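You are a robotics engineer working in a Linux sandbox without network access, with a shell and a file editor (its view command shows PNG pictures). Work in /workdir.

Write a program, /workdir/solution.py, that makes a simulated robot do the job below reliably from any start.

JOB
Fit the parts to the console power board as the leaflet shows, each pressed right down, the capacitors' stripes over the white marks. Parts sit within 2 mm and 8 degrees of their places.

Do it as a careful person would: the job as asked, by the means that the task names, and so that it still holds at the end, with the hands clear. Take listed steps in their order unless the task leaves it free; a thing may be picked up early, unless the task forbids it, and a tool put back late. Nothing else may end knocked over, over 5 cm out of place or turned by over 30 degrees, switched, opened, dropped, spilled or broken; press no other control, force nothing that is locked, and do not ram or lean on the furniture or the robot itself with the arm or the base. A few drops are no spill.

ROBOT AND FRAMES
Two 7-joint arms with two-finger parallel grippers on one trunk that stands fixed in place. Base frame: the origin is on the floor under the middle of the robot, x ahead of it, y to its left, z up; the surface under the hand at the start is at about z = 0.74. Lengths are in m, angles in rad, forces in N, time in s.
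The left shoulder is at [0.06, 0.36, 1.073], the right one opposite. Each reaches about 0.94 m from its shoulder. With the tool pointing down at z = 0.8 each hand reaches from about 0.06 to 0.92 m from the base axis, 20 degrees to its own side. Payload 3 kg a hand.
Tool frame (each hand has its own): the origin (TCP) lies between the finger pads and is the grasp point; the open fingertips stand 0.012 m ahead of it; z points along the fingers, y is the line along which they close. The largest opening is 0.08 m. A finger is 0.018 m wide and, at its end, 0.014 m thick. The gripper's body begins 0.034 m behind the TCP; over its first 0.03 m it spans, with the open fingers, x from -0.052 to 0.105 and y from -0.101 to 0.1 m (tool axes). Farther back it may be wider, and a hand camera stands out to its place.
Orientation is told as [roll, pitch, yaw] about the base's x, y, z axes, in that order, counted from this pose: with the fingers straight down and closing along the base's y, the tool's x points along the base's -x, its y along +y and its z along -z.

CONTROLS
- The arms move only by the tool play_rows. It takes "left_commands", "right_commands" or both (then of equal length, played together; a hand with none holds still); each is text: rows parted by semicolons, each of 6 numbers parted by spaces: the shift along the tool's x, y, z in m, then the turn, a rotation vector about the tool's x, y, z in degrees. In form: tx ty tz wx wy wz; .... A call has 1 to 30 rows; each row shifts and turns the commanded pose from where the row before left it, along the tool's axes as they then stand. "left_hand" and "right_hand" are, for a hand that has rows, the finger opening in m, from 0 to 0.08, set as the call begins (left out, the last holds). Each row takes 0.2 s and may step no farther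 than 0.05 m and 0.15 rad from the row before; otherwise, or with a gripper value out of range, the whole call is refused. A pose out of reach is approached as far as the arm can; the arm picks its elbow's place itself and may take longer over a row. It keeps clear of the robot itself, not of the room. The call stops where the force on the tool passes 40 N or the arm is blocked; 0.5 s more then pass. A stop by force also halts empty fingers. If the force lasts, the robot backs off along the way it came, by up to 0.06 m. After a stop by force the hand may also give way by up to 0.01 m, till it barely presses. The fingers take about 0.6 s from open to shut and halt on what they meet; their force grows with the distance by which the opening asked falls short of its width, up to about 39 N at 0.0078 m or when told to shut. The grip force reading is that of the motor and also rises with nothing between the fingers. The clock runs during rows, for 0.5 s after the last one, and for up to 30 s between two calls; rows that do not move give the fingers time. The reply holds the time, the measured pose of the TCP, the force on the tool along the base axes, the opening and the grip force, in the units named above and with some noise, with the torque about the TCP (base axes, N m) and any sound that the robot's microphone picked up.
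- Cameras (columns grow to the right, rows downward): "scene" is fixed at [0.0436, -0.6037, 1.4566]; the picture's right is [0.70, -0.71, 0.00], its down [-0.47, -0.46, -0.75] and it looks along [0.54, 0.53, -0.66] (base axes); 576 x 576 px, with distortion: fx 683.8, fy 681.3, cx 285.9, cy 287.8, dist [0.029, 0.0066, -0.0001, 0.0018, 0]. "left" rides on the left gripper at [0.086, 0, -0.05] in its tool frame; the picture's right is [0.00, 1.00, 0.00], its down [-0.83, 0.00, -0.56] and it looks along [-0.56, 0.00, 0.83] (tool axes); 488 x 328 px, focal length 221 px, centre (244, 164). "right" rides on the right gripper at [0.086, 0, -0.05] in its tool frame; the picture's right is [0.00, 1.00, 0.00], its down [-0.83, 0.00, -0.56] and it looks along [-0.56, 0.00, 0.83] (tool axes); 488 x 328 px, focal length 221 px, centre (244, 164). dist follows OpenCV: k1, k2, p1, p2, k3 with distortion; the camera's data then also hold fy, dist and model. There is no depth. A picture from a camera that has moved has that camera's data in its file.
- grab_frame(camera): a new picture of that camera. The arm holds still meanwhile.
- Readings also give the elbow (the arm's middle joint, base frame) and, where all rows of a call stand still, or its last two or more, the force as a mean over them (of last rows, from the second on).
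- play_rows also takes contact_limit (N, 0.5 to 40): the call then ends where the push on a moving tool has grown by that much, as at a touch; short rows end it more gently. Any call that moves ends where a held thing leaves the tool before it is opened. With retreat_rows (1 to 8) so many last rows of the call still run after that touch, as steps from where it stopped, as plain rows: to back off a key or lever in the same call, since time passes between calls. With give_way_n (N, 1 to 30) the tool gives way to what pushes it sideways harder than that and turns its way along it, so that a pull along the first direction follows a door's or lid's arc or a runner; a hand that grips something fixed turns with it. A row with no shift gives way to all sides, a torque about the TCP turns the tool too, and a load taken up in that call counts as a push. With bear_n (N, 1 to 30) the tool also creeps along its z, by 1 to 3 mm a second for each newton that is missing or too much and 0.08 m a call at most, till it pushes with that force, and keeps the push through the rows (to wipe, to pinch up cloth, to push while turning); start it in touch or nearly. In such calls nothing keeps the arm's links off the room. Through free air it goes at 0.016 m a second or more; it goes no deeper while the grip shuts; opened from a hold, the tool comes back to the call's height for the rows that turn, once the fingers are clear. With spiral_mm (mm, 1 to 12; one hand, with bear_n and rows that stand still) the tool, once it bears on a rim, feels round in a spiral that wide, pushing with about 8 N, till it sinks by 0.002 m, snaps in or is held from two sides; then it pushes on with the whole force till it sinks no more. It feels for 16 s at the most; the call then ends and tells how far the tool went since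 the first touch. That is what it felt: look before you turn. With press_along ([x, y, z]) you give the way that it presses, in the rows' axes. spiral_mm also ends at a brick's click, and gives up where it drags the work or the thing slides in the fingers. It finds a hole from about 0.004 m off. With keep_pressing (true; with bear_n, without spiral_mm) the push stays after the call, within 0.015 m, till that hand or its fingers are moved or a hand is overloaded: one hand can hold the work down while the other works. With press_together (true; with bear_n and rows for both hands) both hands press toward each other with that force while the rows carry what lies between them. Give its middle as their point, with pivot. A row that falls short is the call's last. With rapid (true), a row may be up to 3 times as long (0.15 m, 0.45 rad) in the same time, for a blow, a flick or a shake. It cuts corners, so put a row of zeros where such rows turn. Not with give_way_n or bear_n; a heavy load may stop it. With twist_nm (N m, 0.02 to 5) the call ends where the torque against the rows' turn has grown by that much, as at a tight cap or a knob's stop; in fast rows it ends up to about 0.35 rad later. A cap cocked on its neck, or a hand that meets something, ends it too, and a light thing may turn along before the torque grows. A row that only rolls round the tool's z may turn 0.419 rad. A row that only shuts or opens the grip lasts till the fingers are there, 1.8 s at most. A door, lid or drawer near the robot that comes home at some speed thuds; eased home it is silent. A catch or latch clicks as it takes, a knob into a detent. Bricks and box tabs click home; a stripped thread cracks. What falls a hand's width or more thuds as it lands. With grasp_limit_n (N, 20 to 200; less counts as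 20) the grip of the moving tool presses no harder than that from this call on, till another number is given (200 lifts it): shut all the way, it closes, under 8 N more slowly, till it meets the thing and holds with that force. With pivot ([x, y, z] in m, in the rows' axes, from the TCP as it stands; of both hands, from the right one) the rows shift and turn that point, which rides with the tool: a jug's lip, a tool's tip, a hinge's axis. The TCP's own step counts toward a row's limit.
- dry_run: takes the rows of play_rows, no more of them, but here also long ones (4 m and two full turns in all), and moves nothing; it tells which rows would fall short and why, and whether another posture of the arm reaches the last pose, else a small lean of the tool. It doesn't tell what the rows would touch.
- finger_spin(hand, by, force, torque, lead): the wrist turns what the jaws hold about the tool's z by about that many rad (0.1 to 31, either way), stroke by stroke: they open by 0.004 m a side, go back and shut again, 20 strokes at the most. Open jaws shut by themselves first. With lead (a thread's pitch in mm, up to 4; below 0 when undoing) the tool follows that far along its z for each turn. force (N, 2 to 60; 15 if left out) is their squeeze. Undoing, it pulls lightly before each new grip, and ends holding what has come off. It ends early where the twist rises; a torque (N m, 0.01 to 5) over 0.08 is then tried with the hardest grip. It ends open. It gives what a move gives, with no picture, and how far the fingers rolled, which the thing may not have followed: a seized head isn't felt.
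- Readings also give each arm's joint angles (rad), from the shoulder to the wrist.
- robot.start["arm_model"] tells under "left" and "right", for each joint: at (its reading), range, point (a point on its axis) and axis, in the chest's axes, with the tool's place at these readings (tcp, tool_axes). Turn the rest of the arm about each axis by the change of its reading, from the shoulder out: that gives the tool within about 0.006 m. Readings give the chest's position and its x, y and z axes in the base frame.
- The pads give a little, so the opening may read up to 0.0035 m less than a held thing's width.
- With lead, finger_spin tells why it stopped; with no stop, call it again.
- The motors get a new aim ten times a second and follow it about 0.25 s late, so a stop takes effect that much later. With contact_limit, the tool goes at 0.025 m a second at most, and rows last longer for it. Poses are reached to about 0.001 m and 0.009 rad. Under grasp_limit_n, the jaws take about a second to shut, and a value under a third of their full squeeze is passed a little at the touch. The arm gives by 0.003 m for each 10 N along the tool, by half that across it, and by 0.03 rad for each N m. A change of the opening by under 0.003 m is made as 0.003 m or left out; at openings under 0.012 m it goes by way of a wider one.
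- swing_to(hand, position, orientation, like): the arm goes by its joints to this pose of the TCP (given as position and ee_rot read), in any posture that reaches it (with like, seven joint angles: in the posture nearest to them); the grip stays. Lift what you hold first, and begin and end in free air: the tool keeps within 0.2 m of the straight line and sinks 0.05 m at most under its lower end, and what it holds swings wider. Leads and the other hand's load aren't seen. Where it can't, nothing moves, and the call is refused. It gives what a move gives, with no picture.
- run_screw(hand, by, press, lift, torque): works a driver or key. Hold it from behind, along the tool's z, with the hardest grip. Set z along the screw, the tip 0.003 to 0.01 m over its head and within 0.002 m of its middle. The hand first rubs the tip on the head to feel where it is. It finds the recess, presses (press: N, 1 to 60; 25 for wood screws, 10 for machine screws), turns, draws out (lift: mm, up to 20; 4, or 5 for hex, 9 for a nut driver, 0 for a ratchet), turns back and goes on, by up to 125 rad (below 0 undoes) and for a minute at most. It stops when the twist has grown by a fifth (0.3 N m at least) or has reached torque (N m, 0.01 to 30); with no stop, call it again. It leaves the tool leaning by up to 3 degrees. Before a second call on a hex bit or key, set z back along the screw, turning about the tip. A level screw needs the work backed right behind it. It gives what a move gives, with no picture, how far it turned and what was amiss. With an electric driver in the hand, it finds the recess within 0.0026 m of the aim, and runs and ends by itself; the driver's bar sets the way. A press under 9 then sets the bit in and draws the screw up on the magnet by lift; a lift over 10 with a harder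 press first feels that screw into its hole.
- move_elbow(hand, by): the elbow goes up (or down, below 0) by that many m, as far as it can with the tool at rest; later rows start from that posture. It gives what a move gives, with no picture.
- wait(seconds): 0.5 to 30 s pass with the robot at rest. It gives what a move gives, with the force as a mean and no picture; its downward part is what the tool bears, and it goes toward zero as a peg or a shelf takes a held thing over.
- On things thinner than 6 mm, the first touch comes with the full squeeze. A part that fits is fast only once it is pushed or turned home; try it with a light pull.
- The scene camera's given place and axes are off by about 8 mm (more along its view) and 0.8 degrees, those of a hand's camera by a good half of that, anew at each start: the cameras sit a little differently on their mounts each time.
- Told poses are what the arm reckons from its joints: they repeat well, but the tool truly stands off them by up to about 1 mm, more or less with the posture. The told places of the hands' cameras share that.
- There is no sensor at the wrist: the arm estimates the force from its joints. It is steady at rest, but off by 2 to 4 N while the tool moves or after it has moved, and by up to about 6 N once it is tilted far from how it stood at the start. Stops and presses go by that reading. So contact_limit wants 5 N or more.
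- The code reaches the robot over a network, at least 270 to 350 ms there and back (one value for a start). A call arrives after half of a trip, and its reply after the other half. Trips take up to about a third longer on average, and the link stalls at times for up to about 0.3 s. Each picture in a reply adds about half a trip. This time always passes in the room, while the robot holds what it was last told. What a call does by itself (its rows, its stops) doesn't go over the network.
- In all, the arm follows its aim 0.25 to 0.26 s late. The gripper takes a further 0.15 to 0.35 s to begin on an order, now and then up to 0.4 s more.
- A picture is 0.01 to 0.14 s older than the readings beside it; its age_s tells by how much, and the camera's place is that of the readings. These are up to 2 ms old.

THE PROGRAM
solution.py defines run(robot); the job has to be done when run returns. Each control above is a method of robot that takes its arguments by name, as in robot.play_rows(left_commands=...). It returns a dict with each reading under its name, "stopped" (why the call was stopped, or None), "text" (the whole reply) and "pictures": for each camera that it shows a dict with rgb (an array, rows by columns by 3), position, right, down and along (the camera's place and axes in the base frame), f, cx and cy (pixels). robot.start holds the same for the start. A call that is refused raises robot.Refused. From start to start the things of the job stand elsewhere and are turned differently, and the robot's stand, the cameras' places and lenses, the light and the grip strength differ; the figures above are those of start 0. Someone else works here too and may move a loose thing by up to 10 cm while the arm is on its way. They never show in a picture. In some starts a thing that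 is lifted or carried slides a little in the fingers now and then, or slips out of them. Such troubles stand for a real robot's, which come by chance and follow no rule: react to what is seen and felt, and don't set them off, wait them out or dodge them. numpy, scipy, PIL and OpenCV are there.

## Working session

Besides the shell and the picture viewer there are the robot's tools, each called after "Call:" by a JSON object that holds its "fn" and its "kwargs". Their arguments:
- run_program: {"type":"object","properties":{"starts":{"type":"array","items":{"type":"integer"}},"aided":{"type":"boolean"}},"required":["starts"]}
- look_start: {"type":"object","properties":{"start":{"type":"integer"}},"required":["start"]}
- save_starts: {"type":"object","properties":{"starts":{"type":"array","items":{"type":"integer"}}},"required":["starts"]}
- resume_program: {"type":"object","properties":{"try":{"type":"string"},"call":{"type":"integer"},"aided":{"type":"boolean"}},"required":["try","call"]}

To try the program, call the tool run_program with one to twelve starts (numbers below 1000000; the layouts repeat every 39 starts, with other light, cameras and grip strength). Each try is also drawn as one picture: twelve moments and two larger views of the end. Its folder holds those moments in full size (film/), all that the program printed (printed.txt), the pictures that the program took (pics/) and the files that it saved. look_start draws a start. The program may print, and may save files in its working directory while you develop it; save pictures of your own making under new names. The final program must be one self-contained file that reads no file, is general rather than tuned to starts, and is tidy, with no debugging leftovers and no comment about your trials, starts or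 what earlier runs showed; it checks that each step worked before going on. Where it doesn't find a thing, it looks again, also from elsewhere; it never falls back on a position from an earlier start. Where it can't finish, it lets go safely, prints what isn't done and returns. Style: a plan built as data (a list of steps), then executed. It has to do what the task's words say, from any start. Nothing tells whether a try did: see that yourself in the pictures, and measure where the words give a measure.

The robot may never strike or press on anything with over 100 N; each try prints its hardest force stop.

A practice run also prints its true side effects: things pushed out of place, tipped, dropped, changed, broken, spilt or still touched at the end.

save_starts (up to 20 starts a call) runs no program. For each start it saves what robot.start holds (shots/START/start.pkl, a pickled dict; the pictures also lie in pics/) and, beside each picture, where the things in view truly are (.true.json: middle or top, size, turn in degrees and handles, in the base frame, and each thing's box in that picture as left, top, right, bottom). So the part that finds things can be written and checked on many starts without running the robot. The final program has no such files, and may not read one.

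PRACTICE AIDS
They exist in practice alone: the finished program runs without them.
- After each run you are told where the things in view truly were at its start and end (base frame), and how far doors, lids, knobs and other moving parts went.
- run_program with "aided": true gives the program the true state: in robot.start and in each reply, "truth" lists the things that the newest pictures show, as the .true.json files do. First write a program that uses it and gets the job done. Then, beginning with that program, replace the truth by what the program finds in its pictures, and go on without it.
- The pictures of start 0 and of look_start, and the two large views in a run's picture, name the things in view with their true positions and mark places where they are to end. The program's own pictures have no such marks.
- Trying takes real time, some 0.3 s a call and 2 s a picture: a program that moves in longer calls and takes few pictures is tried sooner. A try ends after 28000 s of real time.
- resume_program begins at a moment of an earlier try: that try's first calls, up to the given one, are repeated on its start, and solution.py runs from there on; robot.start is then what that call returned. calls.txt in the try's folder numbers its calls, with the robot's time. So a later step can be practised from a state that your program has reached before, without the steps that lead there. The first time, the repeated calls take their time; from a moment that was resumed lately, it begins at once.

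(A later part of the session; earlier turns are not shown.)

```bash
cd /workdir && ls && wc -l src/*.py && cat build.sh && cat harness.py && cat src/00_head.py src/10_geom.py src/20_models.py
```

```text
__pycache__
bd.py
build.sh
core.py
devlib.py
harness.py
off.py
pics
runs
shots
solution.py
src
start0
sv.py
t1.py
t10.py
t11.py
t12.py
t13.py
t2.py
t3.py
t4.py
t5.py
t6.py
t7.py
t8.py
t9.py
truth.py
v
viewparts.py
   21 src/00_head.py
   68 src/10_geom.py
  195 src/20_models.py
  181 src/30_board.py
  214 src/40_fit.py
  151 src/50_search.py
   89 src/60_solids.py
  191 src/65_arms.py
  229 src/70_bench.py
  185 src/75_grasps.py
  146 src/80_work.py
    4 src/99_run.py
 1674 total
#!/bin/sh
# core.py: importable offline; solution.py: with harness (dev) or stripped (final)
cd /workdir; cat src/*.py > core.py; printf '\n\ndef trace(*words):\n    print(*words)\n' >> core.py
if [ "$1" = final ]; then cat src/*.py | grep -v '# DBG' > solution.py; else cat src/*.py harness.py > solution.py; fi


# ---- development harness
import pickle as _pickle, time as _time, traceback as _traceback
np.set_printoptions(precision=2, suppress=True, linewidth=200)
_state = {"calls": 0, "t": 0.0}


def trace(*words):
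    with open("trace.txt", "a") as f:
        print(f"[{_state['calls']} {_state['t']:.0f}s cpu{_time.process_time():.0f}]", *words, file=f)


class _Proxy:
    def __init__(self, robot):
        self._robot, self.Refused, self._log = robot, robot.Refused, open("log.pkl", "wb")
        self.start = self._keep("start", {}, robot.start)

    def _keep(self, name, args, reply):
        slim = dict(reply)
        slim["pictures"] = {c: {**p, "rgb": cv2.imencode(".png", p["rgb"])[1]} for c, p in (reply.get("pictures") or {}).items()}
        _pickle.dump((name, args, slim), self._log)
        self._log.flush()
        _state["t"] = reply.get("time", _state["t"])
        if reply.get("stopped") or "heard" in reply.get("text", ""):
            trace("   reply:", reply.get("stopped"), [l for l in reply["text"].split("\n") if "heard" in l or "went" in l])
        return {k: v for k, v in reply.items() if k != "truth"}

    def __getattr__(self, name):
        def call(**args):
            _state["calls"] += 1
            try:
                return self._keep(name, args, getattr(self._robot, name)(**args))
            except self.Refused as e:
                _pickle.dump((name, args, {"refused": str(e)}), self._log)
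                raise
        return call


_run = run


def run(robot):
    cv2.setNumThreads(1)
    try:
        _run(_Proxy(robot))
    except Exception:
        trace(_traceback.format_exc())
        print(_traceback.format_exc()[-600:])
    trace("end")
"""Fit the thirteen parts to the console power board in the order of the leaflet.

Poses are 4 x 4 matrices in the base frame, in metres; the shape tables are in millimetres.
A part's own frame has its origin in the middle of the underside of its body, z up (the pins
point along -z), and x and y along the board's x and y when it is fitted.
"""
import itertools
from dataclasses import dataclass, replace
from functools import cache

import cv2
import numpy as np
from scipy.optimize import least_squares
from scipy.spatial.transform import Rotation

MM = 1e-3
HANDS = ("left", "right")
OTHER = {"left": "right", "right": "left"}
SIDE = {"left": 1.0, "right": -1.0}
X, Y, Z = np.eye(3)


# ---------------------------------------------------------------------------------- geometry

FINGERS_DOWN = np.diag([-1.0, 1.0, -1.0])


def pose(position=(0, 0, 0), rotation=None):
    T = np.eye(4)
    T[:3, 3] = position
    if rotation is not None:
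        T[:3, :3] = rotation
    return T


def inverse(T):
    return pose(-T[:3, :3].T @ T[:3, 3], T[:3, :3].T)


def apply(T, points):
    return np.asarray(points) @ T[:3, :3].T + T[:3, 3]


def turn(axis, degrees):
    """Rotation matrix about a unit axis."""
    return cv2.Rodrigues(np.asarray(axis, float) * np.radians(degrees))[0]


def from_vector(v):
    """Pose from a shift and a rotation vector."""
    return pose(v[:3], cv2.Rodrigues(np.array(v[3:], float))[0])


def to_vector(T):
    return np.r_[T[:3, 3], Rotation.from_matrix(T[:3, :3]).as_rotvec()]


def angle_between(A, B):
    """Angle in degrees between the orientations of two poses."""
    return np.degrees(np.arccos(np.clip((np.sum(A[:3, :3] * B[:3, :3]) - 1) / 2, -1, 1)))


def distance(A, B):
    return np.linalg.norm(A[:3, 3] - B[:3, 3])


def shifted(T, shift):
    """The pose moved along the base axes."""
    return pose(T[:3, 3] + shift, T[:3, :3])


def frame(z, x):
    """Rotation with this z axis and its x axis as near to x as can be."""
    z = np.asarray(z, float) / np.linalg.norm(z)
    x = np.asarray(x, float) - np.dot(x, z) * z
    x /= np.linalg.norm(x)
    return np.column_stack([x, np.cross(z, x), z])


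def pointing(yaw=0.0, pitch=0.0):
    """Tool orientation: fingers down, pitched (camera up is positive), then yawed."""
    return turn(Z, yaw) @ turn(Y, pitch) @ FINGERS_DOWN


def between(A, B, share):
    """The pose at that share of the straight way from A to B."""
    spin = Rotation.from_matrix(A[:3, :3].T @ B[:3, :3]).as_rotvec()
    return pose(A[:3, 3] + share * (B[:3, 3] - A[:3, 3]), A[:3, :3] @ cv2.Rodrigues(share * spin)[0])


# -------------------------------------------------------------------------- shapes of things

# Colour of each material beside the mat, and how much darker or brighter it may show.
MATERIALS = {
    "mat": ((0.78, 1.00, 0.75), 0.55, 1.2),
    "table": ((1.10, 1.10, 1.08), 0.6, 1.2),
    "black": ((0.50, 0.48, 0.49), 0.3, 1.4),
    "white": ((1.65, 1.60, 1.45), 0.5, 1.15),
    "metal": ((1.35, 1.33, 1.28), 0.5, 1.5),
    "pin": ((1.40, 1.35, 1.18), 0.55, 1.5),
    "mirror": ((1.10, 1.20, 1.05), 0.5, 1.6),
    "yellow": ((1.50, 1.22, 0.25), 0.5, 1.25),
    "gold": ((1.25, 1.10, 0.50), 0.5, 1.25),
    "red": ((1.35, 0.38, 0.35), 0.5, 1.25),
    "copper": ((1.05, 0.45, 0.15), 0.45, 1.3),
    "brown": ((1.15, 0.80, 0.50), 0.5, 1.2),
    "blue": ((0.35, 0.70, 1.25), 0.45, 1.25),
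    "green": ((0.36, 0.80, 0.42), 0.45, 1.25),
    "stripe": ((1.30, 1.30, 1.20), 0.5, 1.25),
    "white print": ((0.90, 0.88, 0.85), 0.5, 1.3),
    "gold print": ((0.75, 0.92, 0.45), 0.5, 1.25),
    "grey": ((1.00, 0.99, 0.94), 0.1, 2.2),
    "finger": ((1.30, 1.30, 1.30), 0.35, 1.5),
}
PIN_LENGTH = 7.0


def prism(axis, outline, low, high, material, ends=None, smooth=False):
    """Faces of a convex prism; the outline runs anticlockwise in the two axes after `axis`.

    A face is (corners, material, group); the faces of a group are taken to shade alike."""
    outline = np.asarray(outline, float)
    lower, upper = (np.roll(np.column_stack([np.full(len(outline), h), outline]), axis, 1) for h in (low, high))
    faces = [(upper, ends or material, None), (lower[::-1], material, None)]
    for i in range(len(outline)):
        corners = np.array([lower[i - 1], lower[i], upper[i], upper[i - 1]])
        faces.append((corners, material, "round" if smooth else None))
    return faces


def box(x, y, z, material):
    """Faces of a box; a side given as one number reaches that far both ways."""
    (x0, x1), (y0, y1), (z0, z1) = ((-s, s) if np.isscalar(s) else s for s in (x, y, z))
    return prism(2, [(x0, y0), (x1, y0), (x1, y1), (x0, y1)], z0, z1, material)


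def ring(radius, count, centre=(0, 0)):
    arc = 2 * np.pi * (np.arange(count) + 0.5) / count
    return np.add(centre, radius * np.column_stack([np.cos(arc), np.sin(arc)]))


def rounded(half_a, half_b, radius, centre=(0, 0)):
    corners = ring(radius * 1.03, 12)
    return corners + np.sign(corners) * (half_a - radius, half_b - radius) + centre


def sleeve_print(radius, middle, spread, low, high, material):
    """A patch on the side of an upright can, `spread` degrees to both sides of `middle`."""
    arc = np.radians(np.linspace(middle - spread, middle + spread, 7))
    rim = (radius + 0.1) * np.column_stack([np.cos(arc), np.sin(arc)])
    return [(np.array([[*a, low], [*b, low], [*b, high], [*a, high]]), material, f"print {middle}")
            for a, b in zip(rim, rim[1:])]


def can(radius, height, sleeve, stripe, text):
    return (prism(2, ring(radius, 24), 0, height, sleeve, smooth=True)
            + prism(2, ring(0.8 * radius, 12), height, height + 0.1, "mirror")[:1]
            + sleeve_print(radius, -90, 25, 0.14 * height, height, stripe)
            + sleeve_print(radius, 0, 42, 0.48 * height, 0.8 * height, text)
            + sleeve_print(radius, 180, 42, 0.48 * height, 0.8 * height, text))


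class Shape:
    """Faces made ready for drawing."""

    def __init__(self, faces):
        self.corners = np.vstack([corners for corners, _, _ in faces]) * MM
        ends = np.cumsum([len(corners) for corners, _, _ in faces])
        self.spans = list(zip(np.r_[0, ends[:-1]], ends))
        normals = np.array([np.cross(c[1] - c[0], c[2] - c[1]) for c, _, _ in faces], float)
        self.normals = normals / np.linalg.norm(normals, axis=1, keepdims=True)
        self.anchors = self.corners[[first for first, _ in self.spans]]
        keys = [(material, group or tuple(np.round(normal, 1) + 0))
                for (_, material, group), normal in zip(faces, self.normals)]
        groups = list(dict.fromkeys(keys))
        self.labels = np.array([groups.index(key) + 1 for key in keys])
        self.materials = [material for material, _ in groups]


@dataclass
class Kind:
    """One kind of part: the size of its body, its pins and its looks."""
    size: tuple
    pins: tuple
    faces: list
    distinct: float                 # the share of its outline that it usually explains in a picture
    round: bool = False
    either_way: bool = False        # it looks and fits the same after half a turn
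    flats: tuple = None             # the boxes whose sides the fingers meet, closing along x and along y

    def __post_init__(self):
        self.flats = self.flats or ((self.size[0] / 2, self.size[1] / 2, (0, self.size[2])),) * 2
        legs = [(corners, material, "round") for pin in self.pins for corners, material, _ in
                prism(2, ring(0.8, 6, pin), 0.4 - PIN_LENGTH, 0, "pin")]
        self.shape = Shape(self.faces + legs)
        self.middle = np.array([0, 0, self.size[2] / 2]) * MM


KINDS = {
    "output connector": Kind(
        (14, 26, 14), ((0, -8), (0, 0), (0, 8)),
        box(7, 13, (0, 14), "white") + box((7, 7.4), 3.5, (6.5, 11.5), "brown"), 0.55),
    "mains connector": Kind(
        (18, 24, 16), ((5, -7), (5, 7), (-5, 0)),
        box(9, 12, (0, 16), "black"), 0.3),
    "film capacitor": Kind(
        (26, 11, 19), ((-11.25, 0), (11.25, 0)),
        box(13, 5.5, (0, 19), "yellow"), 0.6, either_way=True),
    "disc varistor": Kind(
        (18, 6, 20), ((-5, 0), (5, 0)),
        prism(1, ring(9, 16, (11, 0)), -2, 2, "blue", smooth=True)
        + prism(1, ring(7.8, 16, (11, 0)), -3, 3, "blue", smooth=True)
        + box((-6, -4), 1, (0, 5), "blue") + box((4, 6), 1, (0, 5), "blue"), 0.4,
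        either_way=True, flats=((9, 2, (9, 13)), (6.5, 3, (5, 18)))),
    "bridge rectifier": Kind(
        (22, 6, 19), ((-7.5, 0), (-2.5, 0), (2.5, 0), (7.5, 0)),
        prism(1, [(0, -11), (15, -11), (19, -7), (19, 11), (0, 11)], -2.5, 2.5, "black")
        + box((-6.5, -0.5), 2.2, (18.9, 19.1), "red"), 0.12,
        flats=((11, 2.5, (0, 15)), (11, 2.5, (0, 19)))),
    "copper choke": Kind(
        (26, 20, 25), ((-9, -6.5), (-9, 6.5), (9, -6.5), (9, 6.5)),
        box(13, 10, (0, 2.5), "black") + box((-12, -9.5), 7, (2.5, 24), "black")
        + box((9.5, 12), 7, (2.5, 24), "black") + box(1.2, 10, (2.5, 25), "white")
        + prism(0, ring(9, 16, (0, 14)), -9.5, 9.5, "copper", smooth=True), 0.4,
        either_way=True, flats=((12, 7, (0, 24)), (2, 10, (0, 25)))),
    "transformer": Kind(
        (34, 30, 28), ((-13, -11), (-13, 11), (13, -5), (13, 5)),
        box(17, 15, (0, 3), "black") + prism(2, rounded(16, 10.5, 4), 3, 24, "red", smooth=True)
        + box(6, 15, (3, 28), "yellow") + box((-13.5, -9), 6.5, (23.9, 24.1), "white"), 0.48,
        flats=((16, 7, (3, 24)), (6, 15, (0, 28)))),
    "small capacitor": Kind(
        (16, 16, 25), ((0, -3.75), (0, 3.75)),
        can(8, 25, "green", "gold", "gold print"), 0.2, round=True),
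    "transistor heat sink": Kind(
        (36, 16, 32), ((-12.5, 0), (12.5, 0), (0, -4.5)),
        box(18, (-2, 1), (0, 32), "metal") + box(6, (-7, -2), (3, 19), "black")
        + [face for x in np.linspace(-17.3, 17.3, 7) for face in box((x - 0.7, x + 0.7), (1, 9), (0, 32), "metal")], 0.4,
        flats=((18, (-2, 9), (0, 32)), (18, (-2, 9), (21, 32)))),
    "large capacitor": Kind(
        (22, 22, 36), ((0, -5), (0, 5)),
        can(11, 36, "black", "stripe", "white print"), 0.22, round=True),
}

# The footprints printed on the board, from the middle of its upper face.
PLACES = {
    "J2": ("output connector", (99, 2)),
    "J1": ("mains connector", (-96, -34)),
    "C1": ("film capacitor", (-88, 40)),
    "RV1": ("disc varistor", (-90, 4)),
    "D1": ("bridge rectifier", (-44, 2)),
    "L1": ("copper choke", (-44, 38)),
    "T1": ("transformer", (26, -4)),
    "C4": ("small capacitor", (68, 36)),
    "C5": ("small capacitor", (68, 2)),
    "C6": ("small capacitor", (68, -32)),
    "Q1": ("transistor heat sink", (12, 42)),
    "C2": ("large capacitor", (-54, -34)),
    "C3": ("large capacitor", (-16, -34)),
}


# The tray, from the middle of its mat: its foam pads (middle, size) and the ticket on it.
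TRAY_HALF = np.array([0.33, 0.15])
MAT_THICKNESS, PAD_HEIGHT, BOARD_HEIGHT = 8 * MM, 9 * MM, 18 * MM
PADS = [((-280, 80), (32, 26)), ((-220, 80), (24, 24)), ((-160, 80), (34, 28)), ((160, 80), (24, 24)),
        ((220, 80), (19, 34)), ((-220, 10), (30, 30)), ((-160, 10), (22, 44)), ((160, 10), (42, 38)),
        ((220, 10), (30, 30)), ((-220, -60), (26, 14)), ((-160, -60), (24, 24)), ((160, -60), (30, 14)),
        ((220, -60), (34, 22))]
BOARD_HALF = np.array([0.119, 0.069])


def finger_shape(opening):
    """Both fingers in the tool frame."""
    tip = [(-6, -8.7), (9.3, -8.7), (12, -6), (12, 6), (9.3, 8.7), (-6, 8.7)]
    faces = []
    for side in (1, -1):
        gap = opening / MM / 2
        for low, high, material in ((0, 8.6, "black"), (8.6, 14.3, "finger")):
            faces += prism(1, tip, *sorted(side * (gap + y) for y in (low, high)), material)
        for outline, half in (([(19, -26), (26, -26), (14.5, -6), (8, -6)], 9.5),
                              ([(13, -40), (26, -40), (26, -26), (13, -26)], 10.5)):
            faces += prism(0, ((np.array(outline) + (gap, 0)) * (side, 1))[::side], -half, half, "finger")
    return Shape(faces)
```

```bash
cd /workdir && cat src/30_board.py src/40_fit.py
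```

```text
# ------------------------------------------------------------------------ pictures and board


@dataclass
class View:
    """One picture of a hand's camera, with the pose and opening of that hand."""
    hand: str
    rgb: np.ndarray
    lens: np.ndarray            # f, cx, cy
    told: np.ndarray            # the camera's pose as the robot tells it
    camera: np.ndarray          # the same with the error of the mount taken out
    tool: np.ndarray
    opening: float
    colours: np.ndarray = None  # the picture without the camera's cast
    hidden: np.ndarray = None   # inverse depth of what may stand in front of a part
    ground: np.ndarray = None   # which of GROUNDS each pixel shows where no part lies

    def project(self, points, camera=None):
        """Pixels of base-frame points, and their depths."""
        local = apply(inverse(self.camera if camera is None else camera), points)
        depth = np.maximum(local[..., 2], 1e-3)
        return self.lens[0] * local[..., :2] / depth[..., None] + self.lens[1:], local[..., 2]

    def sample(self, image, points):
        """The image's values at base-frame points, and whether each point is in the picture."""
        pixels, depths = self.project(points)
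        limits = np.array(image.shape[1::-1]) - 1
        inside = np.all((pixels > 0) & (pixels < limits), -1) & (depths > 0.02)
        at = np.clip(np.round(pixels), 0, limits).astype(int)
        inside &= self.hidden[at[..., 1], at[..., 0]] * depths < 1
        return image[at[..., 1], at[..., 0]], inside

    def flat(self, image, plane, centre, half, step):
        """The image as it falls on the z = 0 plane of a pose: columns along x, rows along y."""
        size = np.round(2 * np.asarray(half) / step).astype(int) + 1
        grid = np.array([[step, 0, centre[0] - half[0]], [0, step, centre[1] - half[1]], [0, 0, 1]])
        f, cx, cy = self.lens
        local = (inverse(self.camera) @ plane)[:3, [0, 1, 3]]
        warp = np.array([[f, 0, cx], [0, f, cy], [0, 0, 1]]) @ local @ grid
        return cv2.warpPerspective(image, warp, tuple(size), flags=cv2.INTER_LINEAR | cv2.WARP_INVERSE_MAP)


def print_of_board(centre, half, step, angle=0.0):
    """The board's white print and the rims of its holes, drawn round a point of it."""
    fine = 4
    size = np.round(2 * np.asarray(half) / step).astype(int) + 1
    image = np.zeros((size[1] * fine, size[0] * fine), np.uint8)
    spin = turn(Z, angle)[:2, :2]

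    def pixels(points):
        cells = ((np.asarray(points) * MM - centre) @ spin.T + half) / step
        return np.round(((cells + 0.5) * fine - 0.5) * 16).astype(np.int32)

    arc = np.radians(np.arange(0, 361, 10))
    circle = np.column_stack([np.cos(arc), np.sin(arc)])
    line = max(1, round(0.7 * MM / step * fine))
    for kind, spot in PLACES.values():
        part = KINDS[kind]
        reach = np.array(part.size[:2]) / 2 + 1.2
        if part.round:
            cv2.polylines(image, [pixels(spot + reach * circle)], True, 200, line, shift=4)
            cv2.fillPoly(image, [pixels(spot + reach * circle[18:])], 255, shift=4)
        else:
            box = reach * [[-1, -1], [1, -1], [1, 1], [-1, 1]]
            cv2.polylines(image, [pixels(spot + box)], True, 200, line, shift=4)
        for pin in part.pins:
            cv2.fillPoly(image, [pixels(np.add(spot, pin) + 2.2 * circle)], 190, shift=4)
            cv2.fillPoly(image, [pixels(np.add(spot, pin) + 1.25 * circle)], 0, shift=4)
    return cv2.resize(image, tuple(size), interpolation=cv2.INTER_AREA).astype(np.float32)


def whiteness(view):
    """Bright where the picture is neither green nor dark."""
    return view.rgb[..., 0].astype(np.float32)


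def band_pass(image, fine, coarse):
    return cv2.GaussianBlur(image, (0, 0), fine) - cv2.GaussianBlur(image, (0, 0), coarse)


def search_board(view, height):
    """Best match of the board's print anywhere in a picture: its pose and the score."""
    step, half, span = 2 * MM, np.array([0.115, 0.115]), np.array([0.45, 0.45])
    axis = view.camera[:3, 2]
    centre = (view.camera[:3, 3] + axis * (height - view.camera[2, 3]) / axis[2])[:2]
    flat = view.flat(cv2.GaussianBlur(whiteness(view), (0, 0), 0.7), pose((0, 0, height)), centre, span, step)
    flat = np.clip(band_pass(flat, 0.8, 4), -25, 25)
    best = (0.0, None)
    for angle in np.arange(0, 360, 3):
        model = band_pass(print_of_board(np.zeros(2), half, step, angle), 0.8, 4)
        scores = cv2.matchTemplate(flat, np.clip(model, -40, 40), cv2.TM_CCORR)
        _, score, _, spot = cv2.minMaxLoc(scores)
        if score > best[0]:
            best = (score, angle, spot, np.clip(model, -40, 40))
    _, angle, (column, row), model = best
    patch = flat[row:row + model.shape[0], column:column + model.shape[1]][np.abs(model) > 2]
    score = np.corrcoef(patch, model[np.abs(model) > 2])[0, 1]
    middle = centre - span + half + np.array([column, row]) * step
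    return pose((*middle, height), turn(Z, angle)), score


def match_print(view, board, centre, half, reach, step=0.25 * MM):
    """Where a patch of the board's print shows: its offset in the board's plane, and the score."""
    half = np.round(np.asarray(half) / step) * step
    reach = round(reach / step) * step
    depth = view.project(apply(board, [*centre, 0]))[1]
    blur = max(0.75 * depth / view.lens[0] / step, 0.6)
    coarse = 3 * MM / step
    margin = round(2 * coarse)
    model = band_pass(print_of_board(centre, half + margin * step, step), blur, coarse)
    seen = band_pass(view.flat(whiteness(view), board, centre, half + reach + margin * step, step), 0.6, coarse)
    inner = np.s_[margin:-margin, margin:-margin]
    scores = cv2.matchTemplate(seen[inner], model[inner], cv2.TM_CCOEFF_NORMED)
    _, score, _, (column, row) = cv2.minMaxLoc(scores)
    if not (0 < column < scores.shape[1] - 1 and 0 < row < scores.shape[0] - 1):
        return np.zeros(2), 0.0
    peak = []
    for index, (low, top, high) in ((column, scores[row, column - 1:column + 2]), (row, scores[row - 1:row + 2, column])):
        peak.append(index + 0.5 * (low - high) / min(low - 2 * top + high, -1e-9))
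    return np.array(peak) * step - reach, score


def board_marks(view, board, coarse):
    """Points of the board and the pixels at which they show: whole footprints, or single holes."""
    points, pixels = [], []
    for kind, spot in PLACES.values():
        part = KINDS[kind]
        if coarse:
            patches = [(np.array(spot) * MM, (np.array(part.size[:2]) / 2 + 3) * MM, 9 * MM, 0.5 * MM, 0.5)]
        else:
            patches = [(np.add(spot, pin) * MM, np.full(2, 2.75 * MM), 1.5 * MM, 0.25 * MM, 0.65) for pin in part.pins]
        for centre, half, reach, step, least in patches:
            offset, score = match_print(view, board, centre, half, reach, step)
            if score > least:
                points.append([*centre, 0])
                pixels.append(view.project(apply(board, [*(centre + offset), 0]))[0])
    return np.reshape(points, (-1, 3)), np.reshape(pixels, (-1, 2))


def sight_board(view, board):
    """The board's holes in one picture, from a rough pose: points and pixels, or None."""
    for coarse in (True, False, False):
        points, pixels = board_marks(view, board, coarse)
        if len(points) < (5 if coarse else 12):
            return None
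        prior = np.array([0.02, 0.02, 0.01, 0.02, 0.02, 0.1])

        def errors(v):
            seen = view.project(apply(board @ from_vector(v), points))[0]
            return np.r_[(seen - pixels).ravel(), 0.3 * v / prior]

        fit = least_squares(errors, np.zeros(6), loss="soft_l1", f_scale=0.4, x_scale=prior)
        board = board @ from_vector(fit.x)
    good = np.hypot(*fit.fun[:-6].reshape(-1, 2).T) < 0.8
    return (points[good], pixels[good], board) if good.sum() >= 12 else None


def calibrate(sightings, board, fingers):
    """The board's pose and the error of each camera's mount.

    `sightings` are views of the board, each of which may stand off its told pose by a little, as the arms do.
    `fingers` gives for each hand the grasp point as told and as seen, both in its camera's frame."""
    mount_spread = np.array([5 * MM] * 3 + [0.01] * 3)
    arm_spread = np.array([0.4 * MM] * 3 + [0.001] * 3)
    board_spread = np.array([0.05, 0.05, 0.02, 0.002, 0.002, 0.2])
    spread = np.vstack([board_spread, mount_spread, mount_spread] + [arm_spread] * len(sightings))

    def errors(values):
        steps = values.reshape(-1, 6) * spread
        found = board @ from_vector(steps[0])
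        out = [values]
        for (view, points, pixels), own in zip(sightings, steps[3:]):
            camera = view.told @ from_vector(steps[1 + HANDS.index(view.hand)] + own)
            out.append((view.project(apply(found, points), camera)[0] - pixels).ravel() / 0.25)
        for hand, (told, seen) in fingers.items():
            out.append((apply(from_vector(steps[1 + HANDS.index(hand)]), seen) - told) / (0.25 * MM))
        return np.concatenate(out)

    steps = least_squares(errors, np.zeros(spread.size), method="lm").x.reshape(-1, 6) * spread
    return board @ from_vector(steps[0]), {hand: from_vector(steps[1 + i]) for i, hand in enumerate(HANDS)}

# ----------------------------------------------------------------- fitting shapes to pictures


NEAREST = 0.01
GROUNDS = ("beyond", "other", "table", "mat", "pad", "board")


def cut_off(corners):
    """What is left of a face, given in a camera's frame, in front of the lens."""
    kept = []
    for a, b in zip(corners, np.roll(corners, -1, 0)):
        if a[2] >= NEAREST:
            kept.append(a)
        if (a[2] < NEAREST) != (b[2] < NEAREST):
            kept.append(a + (b - a) * (NEAREST - a[2]) / (b[2] - a[2]))
    return np.reshape(kept, (-1, 3))


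def draw(shape, local, lens, window, fine=1):
    """Labels and inverse depths of a shape, posed in a camera's frame, in a window of pixels."""
    left, top, width, height = window
    f = lens[0] * fine
    centre = (lens[1:] - (left, top) + 0.5) * fine - 0.5

    def fixed_point(points):
        return np.round(16 * (f * points[:, :2] / np.maximum(points[:, 2:], NEAREST) + centre)).astype(np.int32)

    corners = apply(local, shape.corners)
    fixed, all_in_front = fixed_point(corners), corners[:, 2].min() >= NEAREST
    normals = shape.normals @ local[:3, :3].T
    levels = np.sum(normals * apply(local, shape.anchors), axis=1)
    labels = np.zeros((height * fine, width * fine), np.uint8)
    nearness = np.zeros(labels.shape, np.float32)
    columns = ((np.arange(width * fine) - centre[0]) / f).astype(np.float32)
    rows = ((np.arange(height * fine) - centre[1]) / f).astype(np.float32)
    for index in np.flatnonzero(levels < -2e-4):
        span = slice(*shape.spans[index])
        outline = fixed[span] if all_in_front else fixed_point(cut_off(corners[span]))
        if len(outline) < 3:
            continue
        x0, y0 = np.maximum(outline.min(0) >> 4, 0)
        x1, y1 = np.minimum((outline.max(0) >> 4) + 2, labels.shape[::-1])
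        if x1 <= x0 or y1 <= y0:
            continue
        mask = np.zeros((y1 - y0, x1 - x0), np.uint8)
        cv2.fillConvexPoly(mask, outline - (x0 << 4, y0 << 4), 1, shift=4)
        a, b, c = (normals[index] / levels[index]).astype(np.float32)
        near = (a * columns[x0:x1] + c) + (b * rows[y0:y1])[:, None]
        front = (near > nearness[y0:y1, x0:x1]) & mask.view(bool)
        np.copyto(nearness[y0:y1, x0:x1], near, where=front)
        np.copyto(labels[y0:y1, x0:x1], np.uint8(shape.labels[index]), where=front)
    return labels, nearness


def blurred(image, sigma):
    return cv2.GaussianBlur(image, (0, 0), sigma, borderType=cv2.BORDER_REPLICATE)


def filled_in(image, known, sigma):
    """The image smoothed over its known pixels and carried on into the others."""
    weight = known.astype(np.float32)
    stack = np.dstack([image * weight[..., None], weight])
    total = blurred(stack, sigma)
    for share in (1e-2, 1e-4, 1e-6):
        stack = cv2.resize(stack, None, fx=0.4, fy=0.4, interpolation=cv2.INTER_AREA)
        total += share * cv2.resize(blurred(stack, sigma), weight.shape[::-1], interpolation=cv2.INTER_LINEAR)
        if min(stack.shape[:2]) < 3:
            break
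    return total[..., :-1] / (total[..., -1:] + 1e-12)


def contrast(change, colour):
    """A change of colour in units of what shading and grain can cause: brightness and two hues."""
    level = colour.mean(-1) + 0.02
    step = change.mean(-1)
    hue = change - (step / level)[..., None] * colour
    hue_spread = 0.06 + 0.06 * level
    return np.stack([step / (0.05 + 0.13 * level), (hue[..., 0] - hue[..., 1]) / hue_spread,
                     (hue[..., 2] - 0.5 * (hue[..., 0] + hue[..., 1])) / (1.4 * hue_spread)], -1)


def mismatch(seen, expected):
    """From 0 for like colours to 1 for unlike ones."""
    square = np.sum(contrast(seen - expected, expected) ** 2, -1)
    return square / (square + 4)


def nearest_shade(seen, material, play=0.0):
    """The colour nearest to the one seen that the material can have."""
    colour, darkest, brightest = MATERIALS[material]
    colour = np.array(colour, np.float32)
    shade = np.clip(seen.mean(-1, keepdims=True) / colour.mean(), darkest, brightest)
    limit = play * shade * colour.mean()
    return shade * colour + np.clip(seen - shade * colour, -limit, limit)


def mat_colour(views):
    """The colour in which a camera shows the mat, which then serves as its grey card."""
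    pixels = np.vstack([blurred(view.rgb.astype(np.float32), 2)[::4, ::4].reshape(-1, 3) for view in views]) + 1
    ratios = pixels / pixels[:, 1:2]
    usual = np.array(MATERIALS["mat"][0])
    for reach in (0.12, 0.06, 0.04):
        green = np.all(np.abs(ratios - usual) < reach, axis=1) & (pixels[:, 1] > 30)
        usual = np.median(ratios[green], 0)
    return usual * np.median(pixels[green, 1])


def balanced(rgb, card, even_out):
    """The picture in the colours of MATERIALS; `even_out` also lifts the shadows that lie on the mat."""
    mat = np.array(MATERIALS["mat"][0], np.float32)
    image = rgb * (mat / card).astype(np.float32)
    if even_out:
        small = cv2.resize(image, None, fx=0.25, fy=0.25, interpolation=cv2.INTER_AREA)
        green = np.all(np.abs(small / (small[..., 1:2] + 1e-3) - mat) < 0.045, axis=-1) & (small[..., 1] > 0.35)
        green = cv2.erode(green.astype(np.uint8), np.ones((3, 3), np.uint8)).astype(np.float32)
        sums = blurred(np.dstack([green * small[..., 1], green]), 4)
        sums += 0.03 * blurred(sums, 16) + 1e-4
        image /= cv2.resize(sums[..., 0] / sums[..., 1], image.shape[1::-1])[..., None]
    return image


def finger_nearness(view, tool, opening):
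    """Inverse depth of a hand's fingers over the whole picture, drawn a little too large."""
    window = (0, 0, *view.rgb.shape[1::-1])
    nearness = draw(finger_shape(opening), inverse(view.camera) @ tool, view.lens, window)[1]
    return cv2.dilate(nearness, np.ones((3, 3), np.uint8))


def compare(shape, T, view, soften=0.0, steps=True):
    """How well a posed shape explains a picture.

    Returns the area (mm2) that it explains better than the surroundings would, the area that it
    covers, and the normal equations for a step of the pose in the base frame."""
    fine = 2 if soften else 3
    sigma = np.hypot(0.75, soften)
    rim = int(1.5 + 1.5 * sigma)
    local = inverse(view.camera) @ T
    pixels, depths = view.project(apply(T, shape.corners))
    x0, y0 = np.maximum(pixels.min(0) - rim - 5, 0).astype(int)
    x1, y1 = np.minimum(pixels.max(0) + rim + 6, view.rgb.shape[1::-1]).astype(int)
    if depths.min() < 0.03 or x1 - x0 < 20 or y1 - y0 < 20:
        return 0.0, 0.0, np.zeros((6, 6)), np.zeros(6)
    size = (x1 - x0, y1 - y0)
    labels, nearness = draw(shape, local, view.lens, (x0, y0, *size), fine)
    sharp = view.colours[y0:y1, x0:x1]
    seen = blurred(sharp, soften) if soften else sharp
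    coarse = labels[fine // 2::fine, fine // 2::fine]
    nearness = nearness[fine // 2::fine, fine // 2::fine]
    around = np.ones((2 * rim + 1,) * 2, np.uint8)
    reach = cv2.dilate(nearness, around)
    nearness = np.where(nearness > 0, cv2.dilate(nearness, around[:3, :3]), reach)
    usable = (reach > 0) & ~(view.hidden[y0:y1, x0:x1] > nearness)

    inner = cv2.erode(coarse, around[:3, :3]) == cv2.dilate(coarse, around[:3, :3])
    weight = ((0.03 + inner) * usable).ravel()
    count = len(shape.materials) + 1
    total = np.bincount(coarse.ravel(), weight, count) + 1e-6
    means = np.column_stack([np.bincount(coarse.ravel(), weight * sharp[..., c].ravel(), count) for c in range(3)])
    table = np.zeros((count, 4), np.float32)
    for label, material in enumerate(shape.materials, 1):
        table[label] = (*nearest_shade(means[label] / total[label], material, 0.07), 1)
    layer = blurred(cv2.resize(table[labels], size, interpolation=cv2.INTER_AREA), sigma)
    behind = filled_in(sharp, reach == 0, 2.0)[usable]
    seen, cover = seen[usable], layer[usable][:, 3]
    expected = layer[usable][:, :3] + (1 - cover[:, None]) * behind
    depth = 1 / nearness[usable]
    cell = (depth / view.lens[0] / MM) ** 2
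    without, within = mismatch(seen, behind), mismatch(seen, expected)
    if view.ground is not None:
        for ground, material in (("pad", "black"), ("other", "grey")):
            on = view.ground[y0:y1, x0:x1][usable] == GROUNDS.index(ground)
            seen_odd, expected_odd = (mismatch(c[on], nearest_shade(c[on], material, 0.04)) for c in (seen, expected))
            without[on] = np.minimum(without[on], seen_odd)
            within[on] = np.minimum(within[on], np.maximum(seen_odd, expected_odd))
    gain = np.sum(cell * (without - within))
    if not steps:
        return gain, np.sum(cell * cover), None, None

    rows, columns = np.nonzero(usable)
    rays = np.column_stack([(columns + x0 - view.lens[1]) / view.lens[0],
                            (rows + y0 - view.lens[2]) / view.lens[0], np.ones(len(rows))])
    slopes = []
    for dx, dy in ((1, 0), (0, 1)):
        slope = cv2.Sobel(layer, cv2.CV_32F, dx, dy, ksize=1, scale=0.5)[usable]
        slopes.append(contrast(slope[:, :3] - slope[:, 3:] * behind, expected))
    error = contrast(seen - expected, expected)
    trust = 1 / (1 + np.sum(error ** 2, -1) / 4)
    along = np.stack([slopes[0], slopes[1], -slopes[0] * rays[:, :1] - slopes[1] * rays[:, 1:2]], -1)
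    along = -(along * (view.lens[0] / depth)[:, None, None]) @ view.camera[:3, :3].T
    lever = apply(view.camera, rays * depth[:, None]) - apply(T, shape.corners.mean(0))
    jacobian = np.concatenate([along, np.cross(lever[:, None], along)], -1)
    jacobian = (jacobian * np.sqrt(trust)[:, None, None]).reshape(-1, 6)
    error = (error * np.sqrt(trust)[:, None]).ravel()
    return gain, np.sum(cell * cover), jacobian.T @ jacobian, jacobian.T @ error


def fit_shape(shape, T, views, spread=(5, 5, 3, 15, 15, 30), axes=np.eye(3), stages=(2, 2, 2, 1, 1, 1, 0, 0, 0, 0)):
    """The pose near T at which a shape fits the pictures best, and the gain and cover per picture.

    `spread` is the doubt about T along and about the given axes, in mm and degrees."""
    centre = shape.corners.mean(0)
    basis = np.kron(np.eye(2), axes)
    scale = np.r_[np.array(spread[:3]) * MM, np.radians(spread[3:])]
    prior = basis @ np.diag(8 / scale ** 2) @ basis.T
    start = T
    for soften in stages:
        results = [compare(shape, T, view, soften) for view in views]
        off = np.r_[apply(T, centre) - apply(start, centre), to_vector(T @ inverse(start))[3:]]
        step = 1.4 * np.linalg.solve(sum(r[2] for r in results) + 1.4 * prior, sum(r[3] for r in results) - prior @ off)
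        step /= max(1.0, np.linalg.norm(step[:3]) / (2 * MM), np.linalg.norm(step[3:]) / 0.2)
        T = pose(apply(T, centre)) @ from_vector(step) @ pose(-apply(T, centre)) @ T
    return T, np.array([compare(shape, T, view, steps=False)[:2] for view in views])
```

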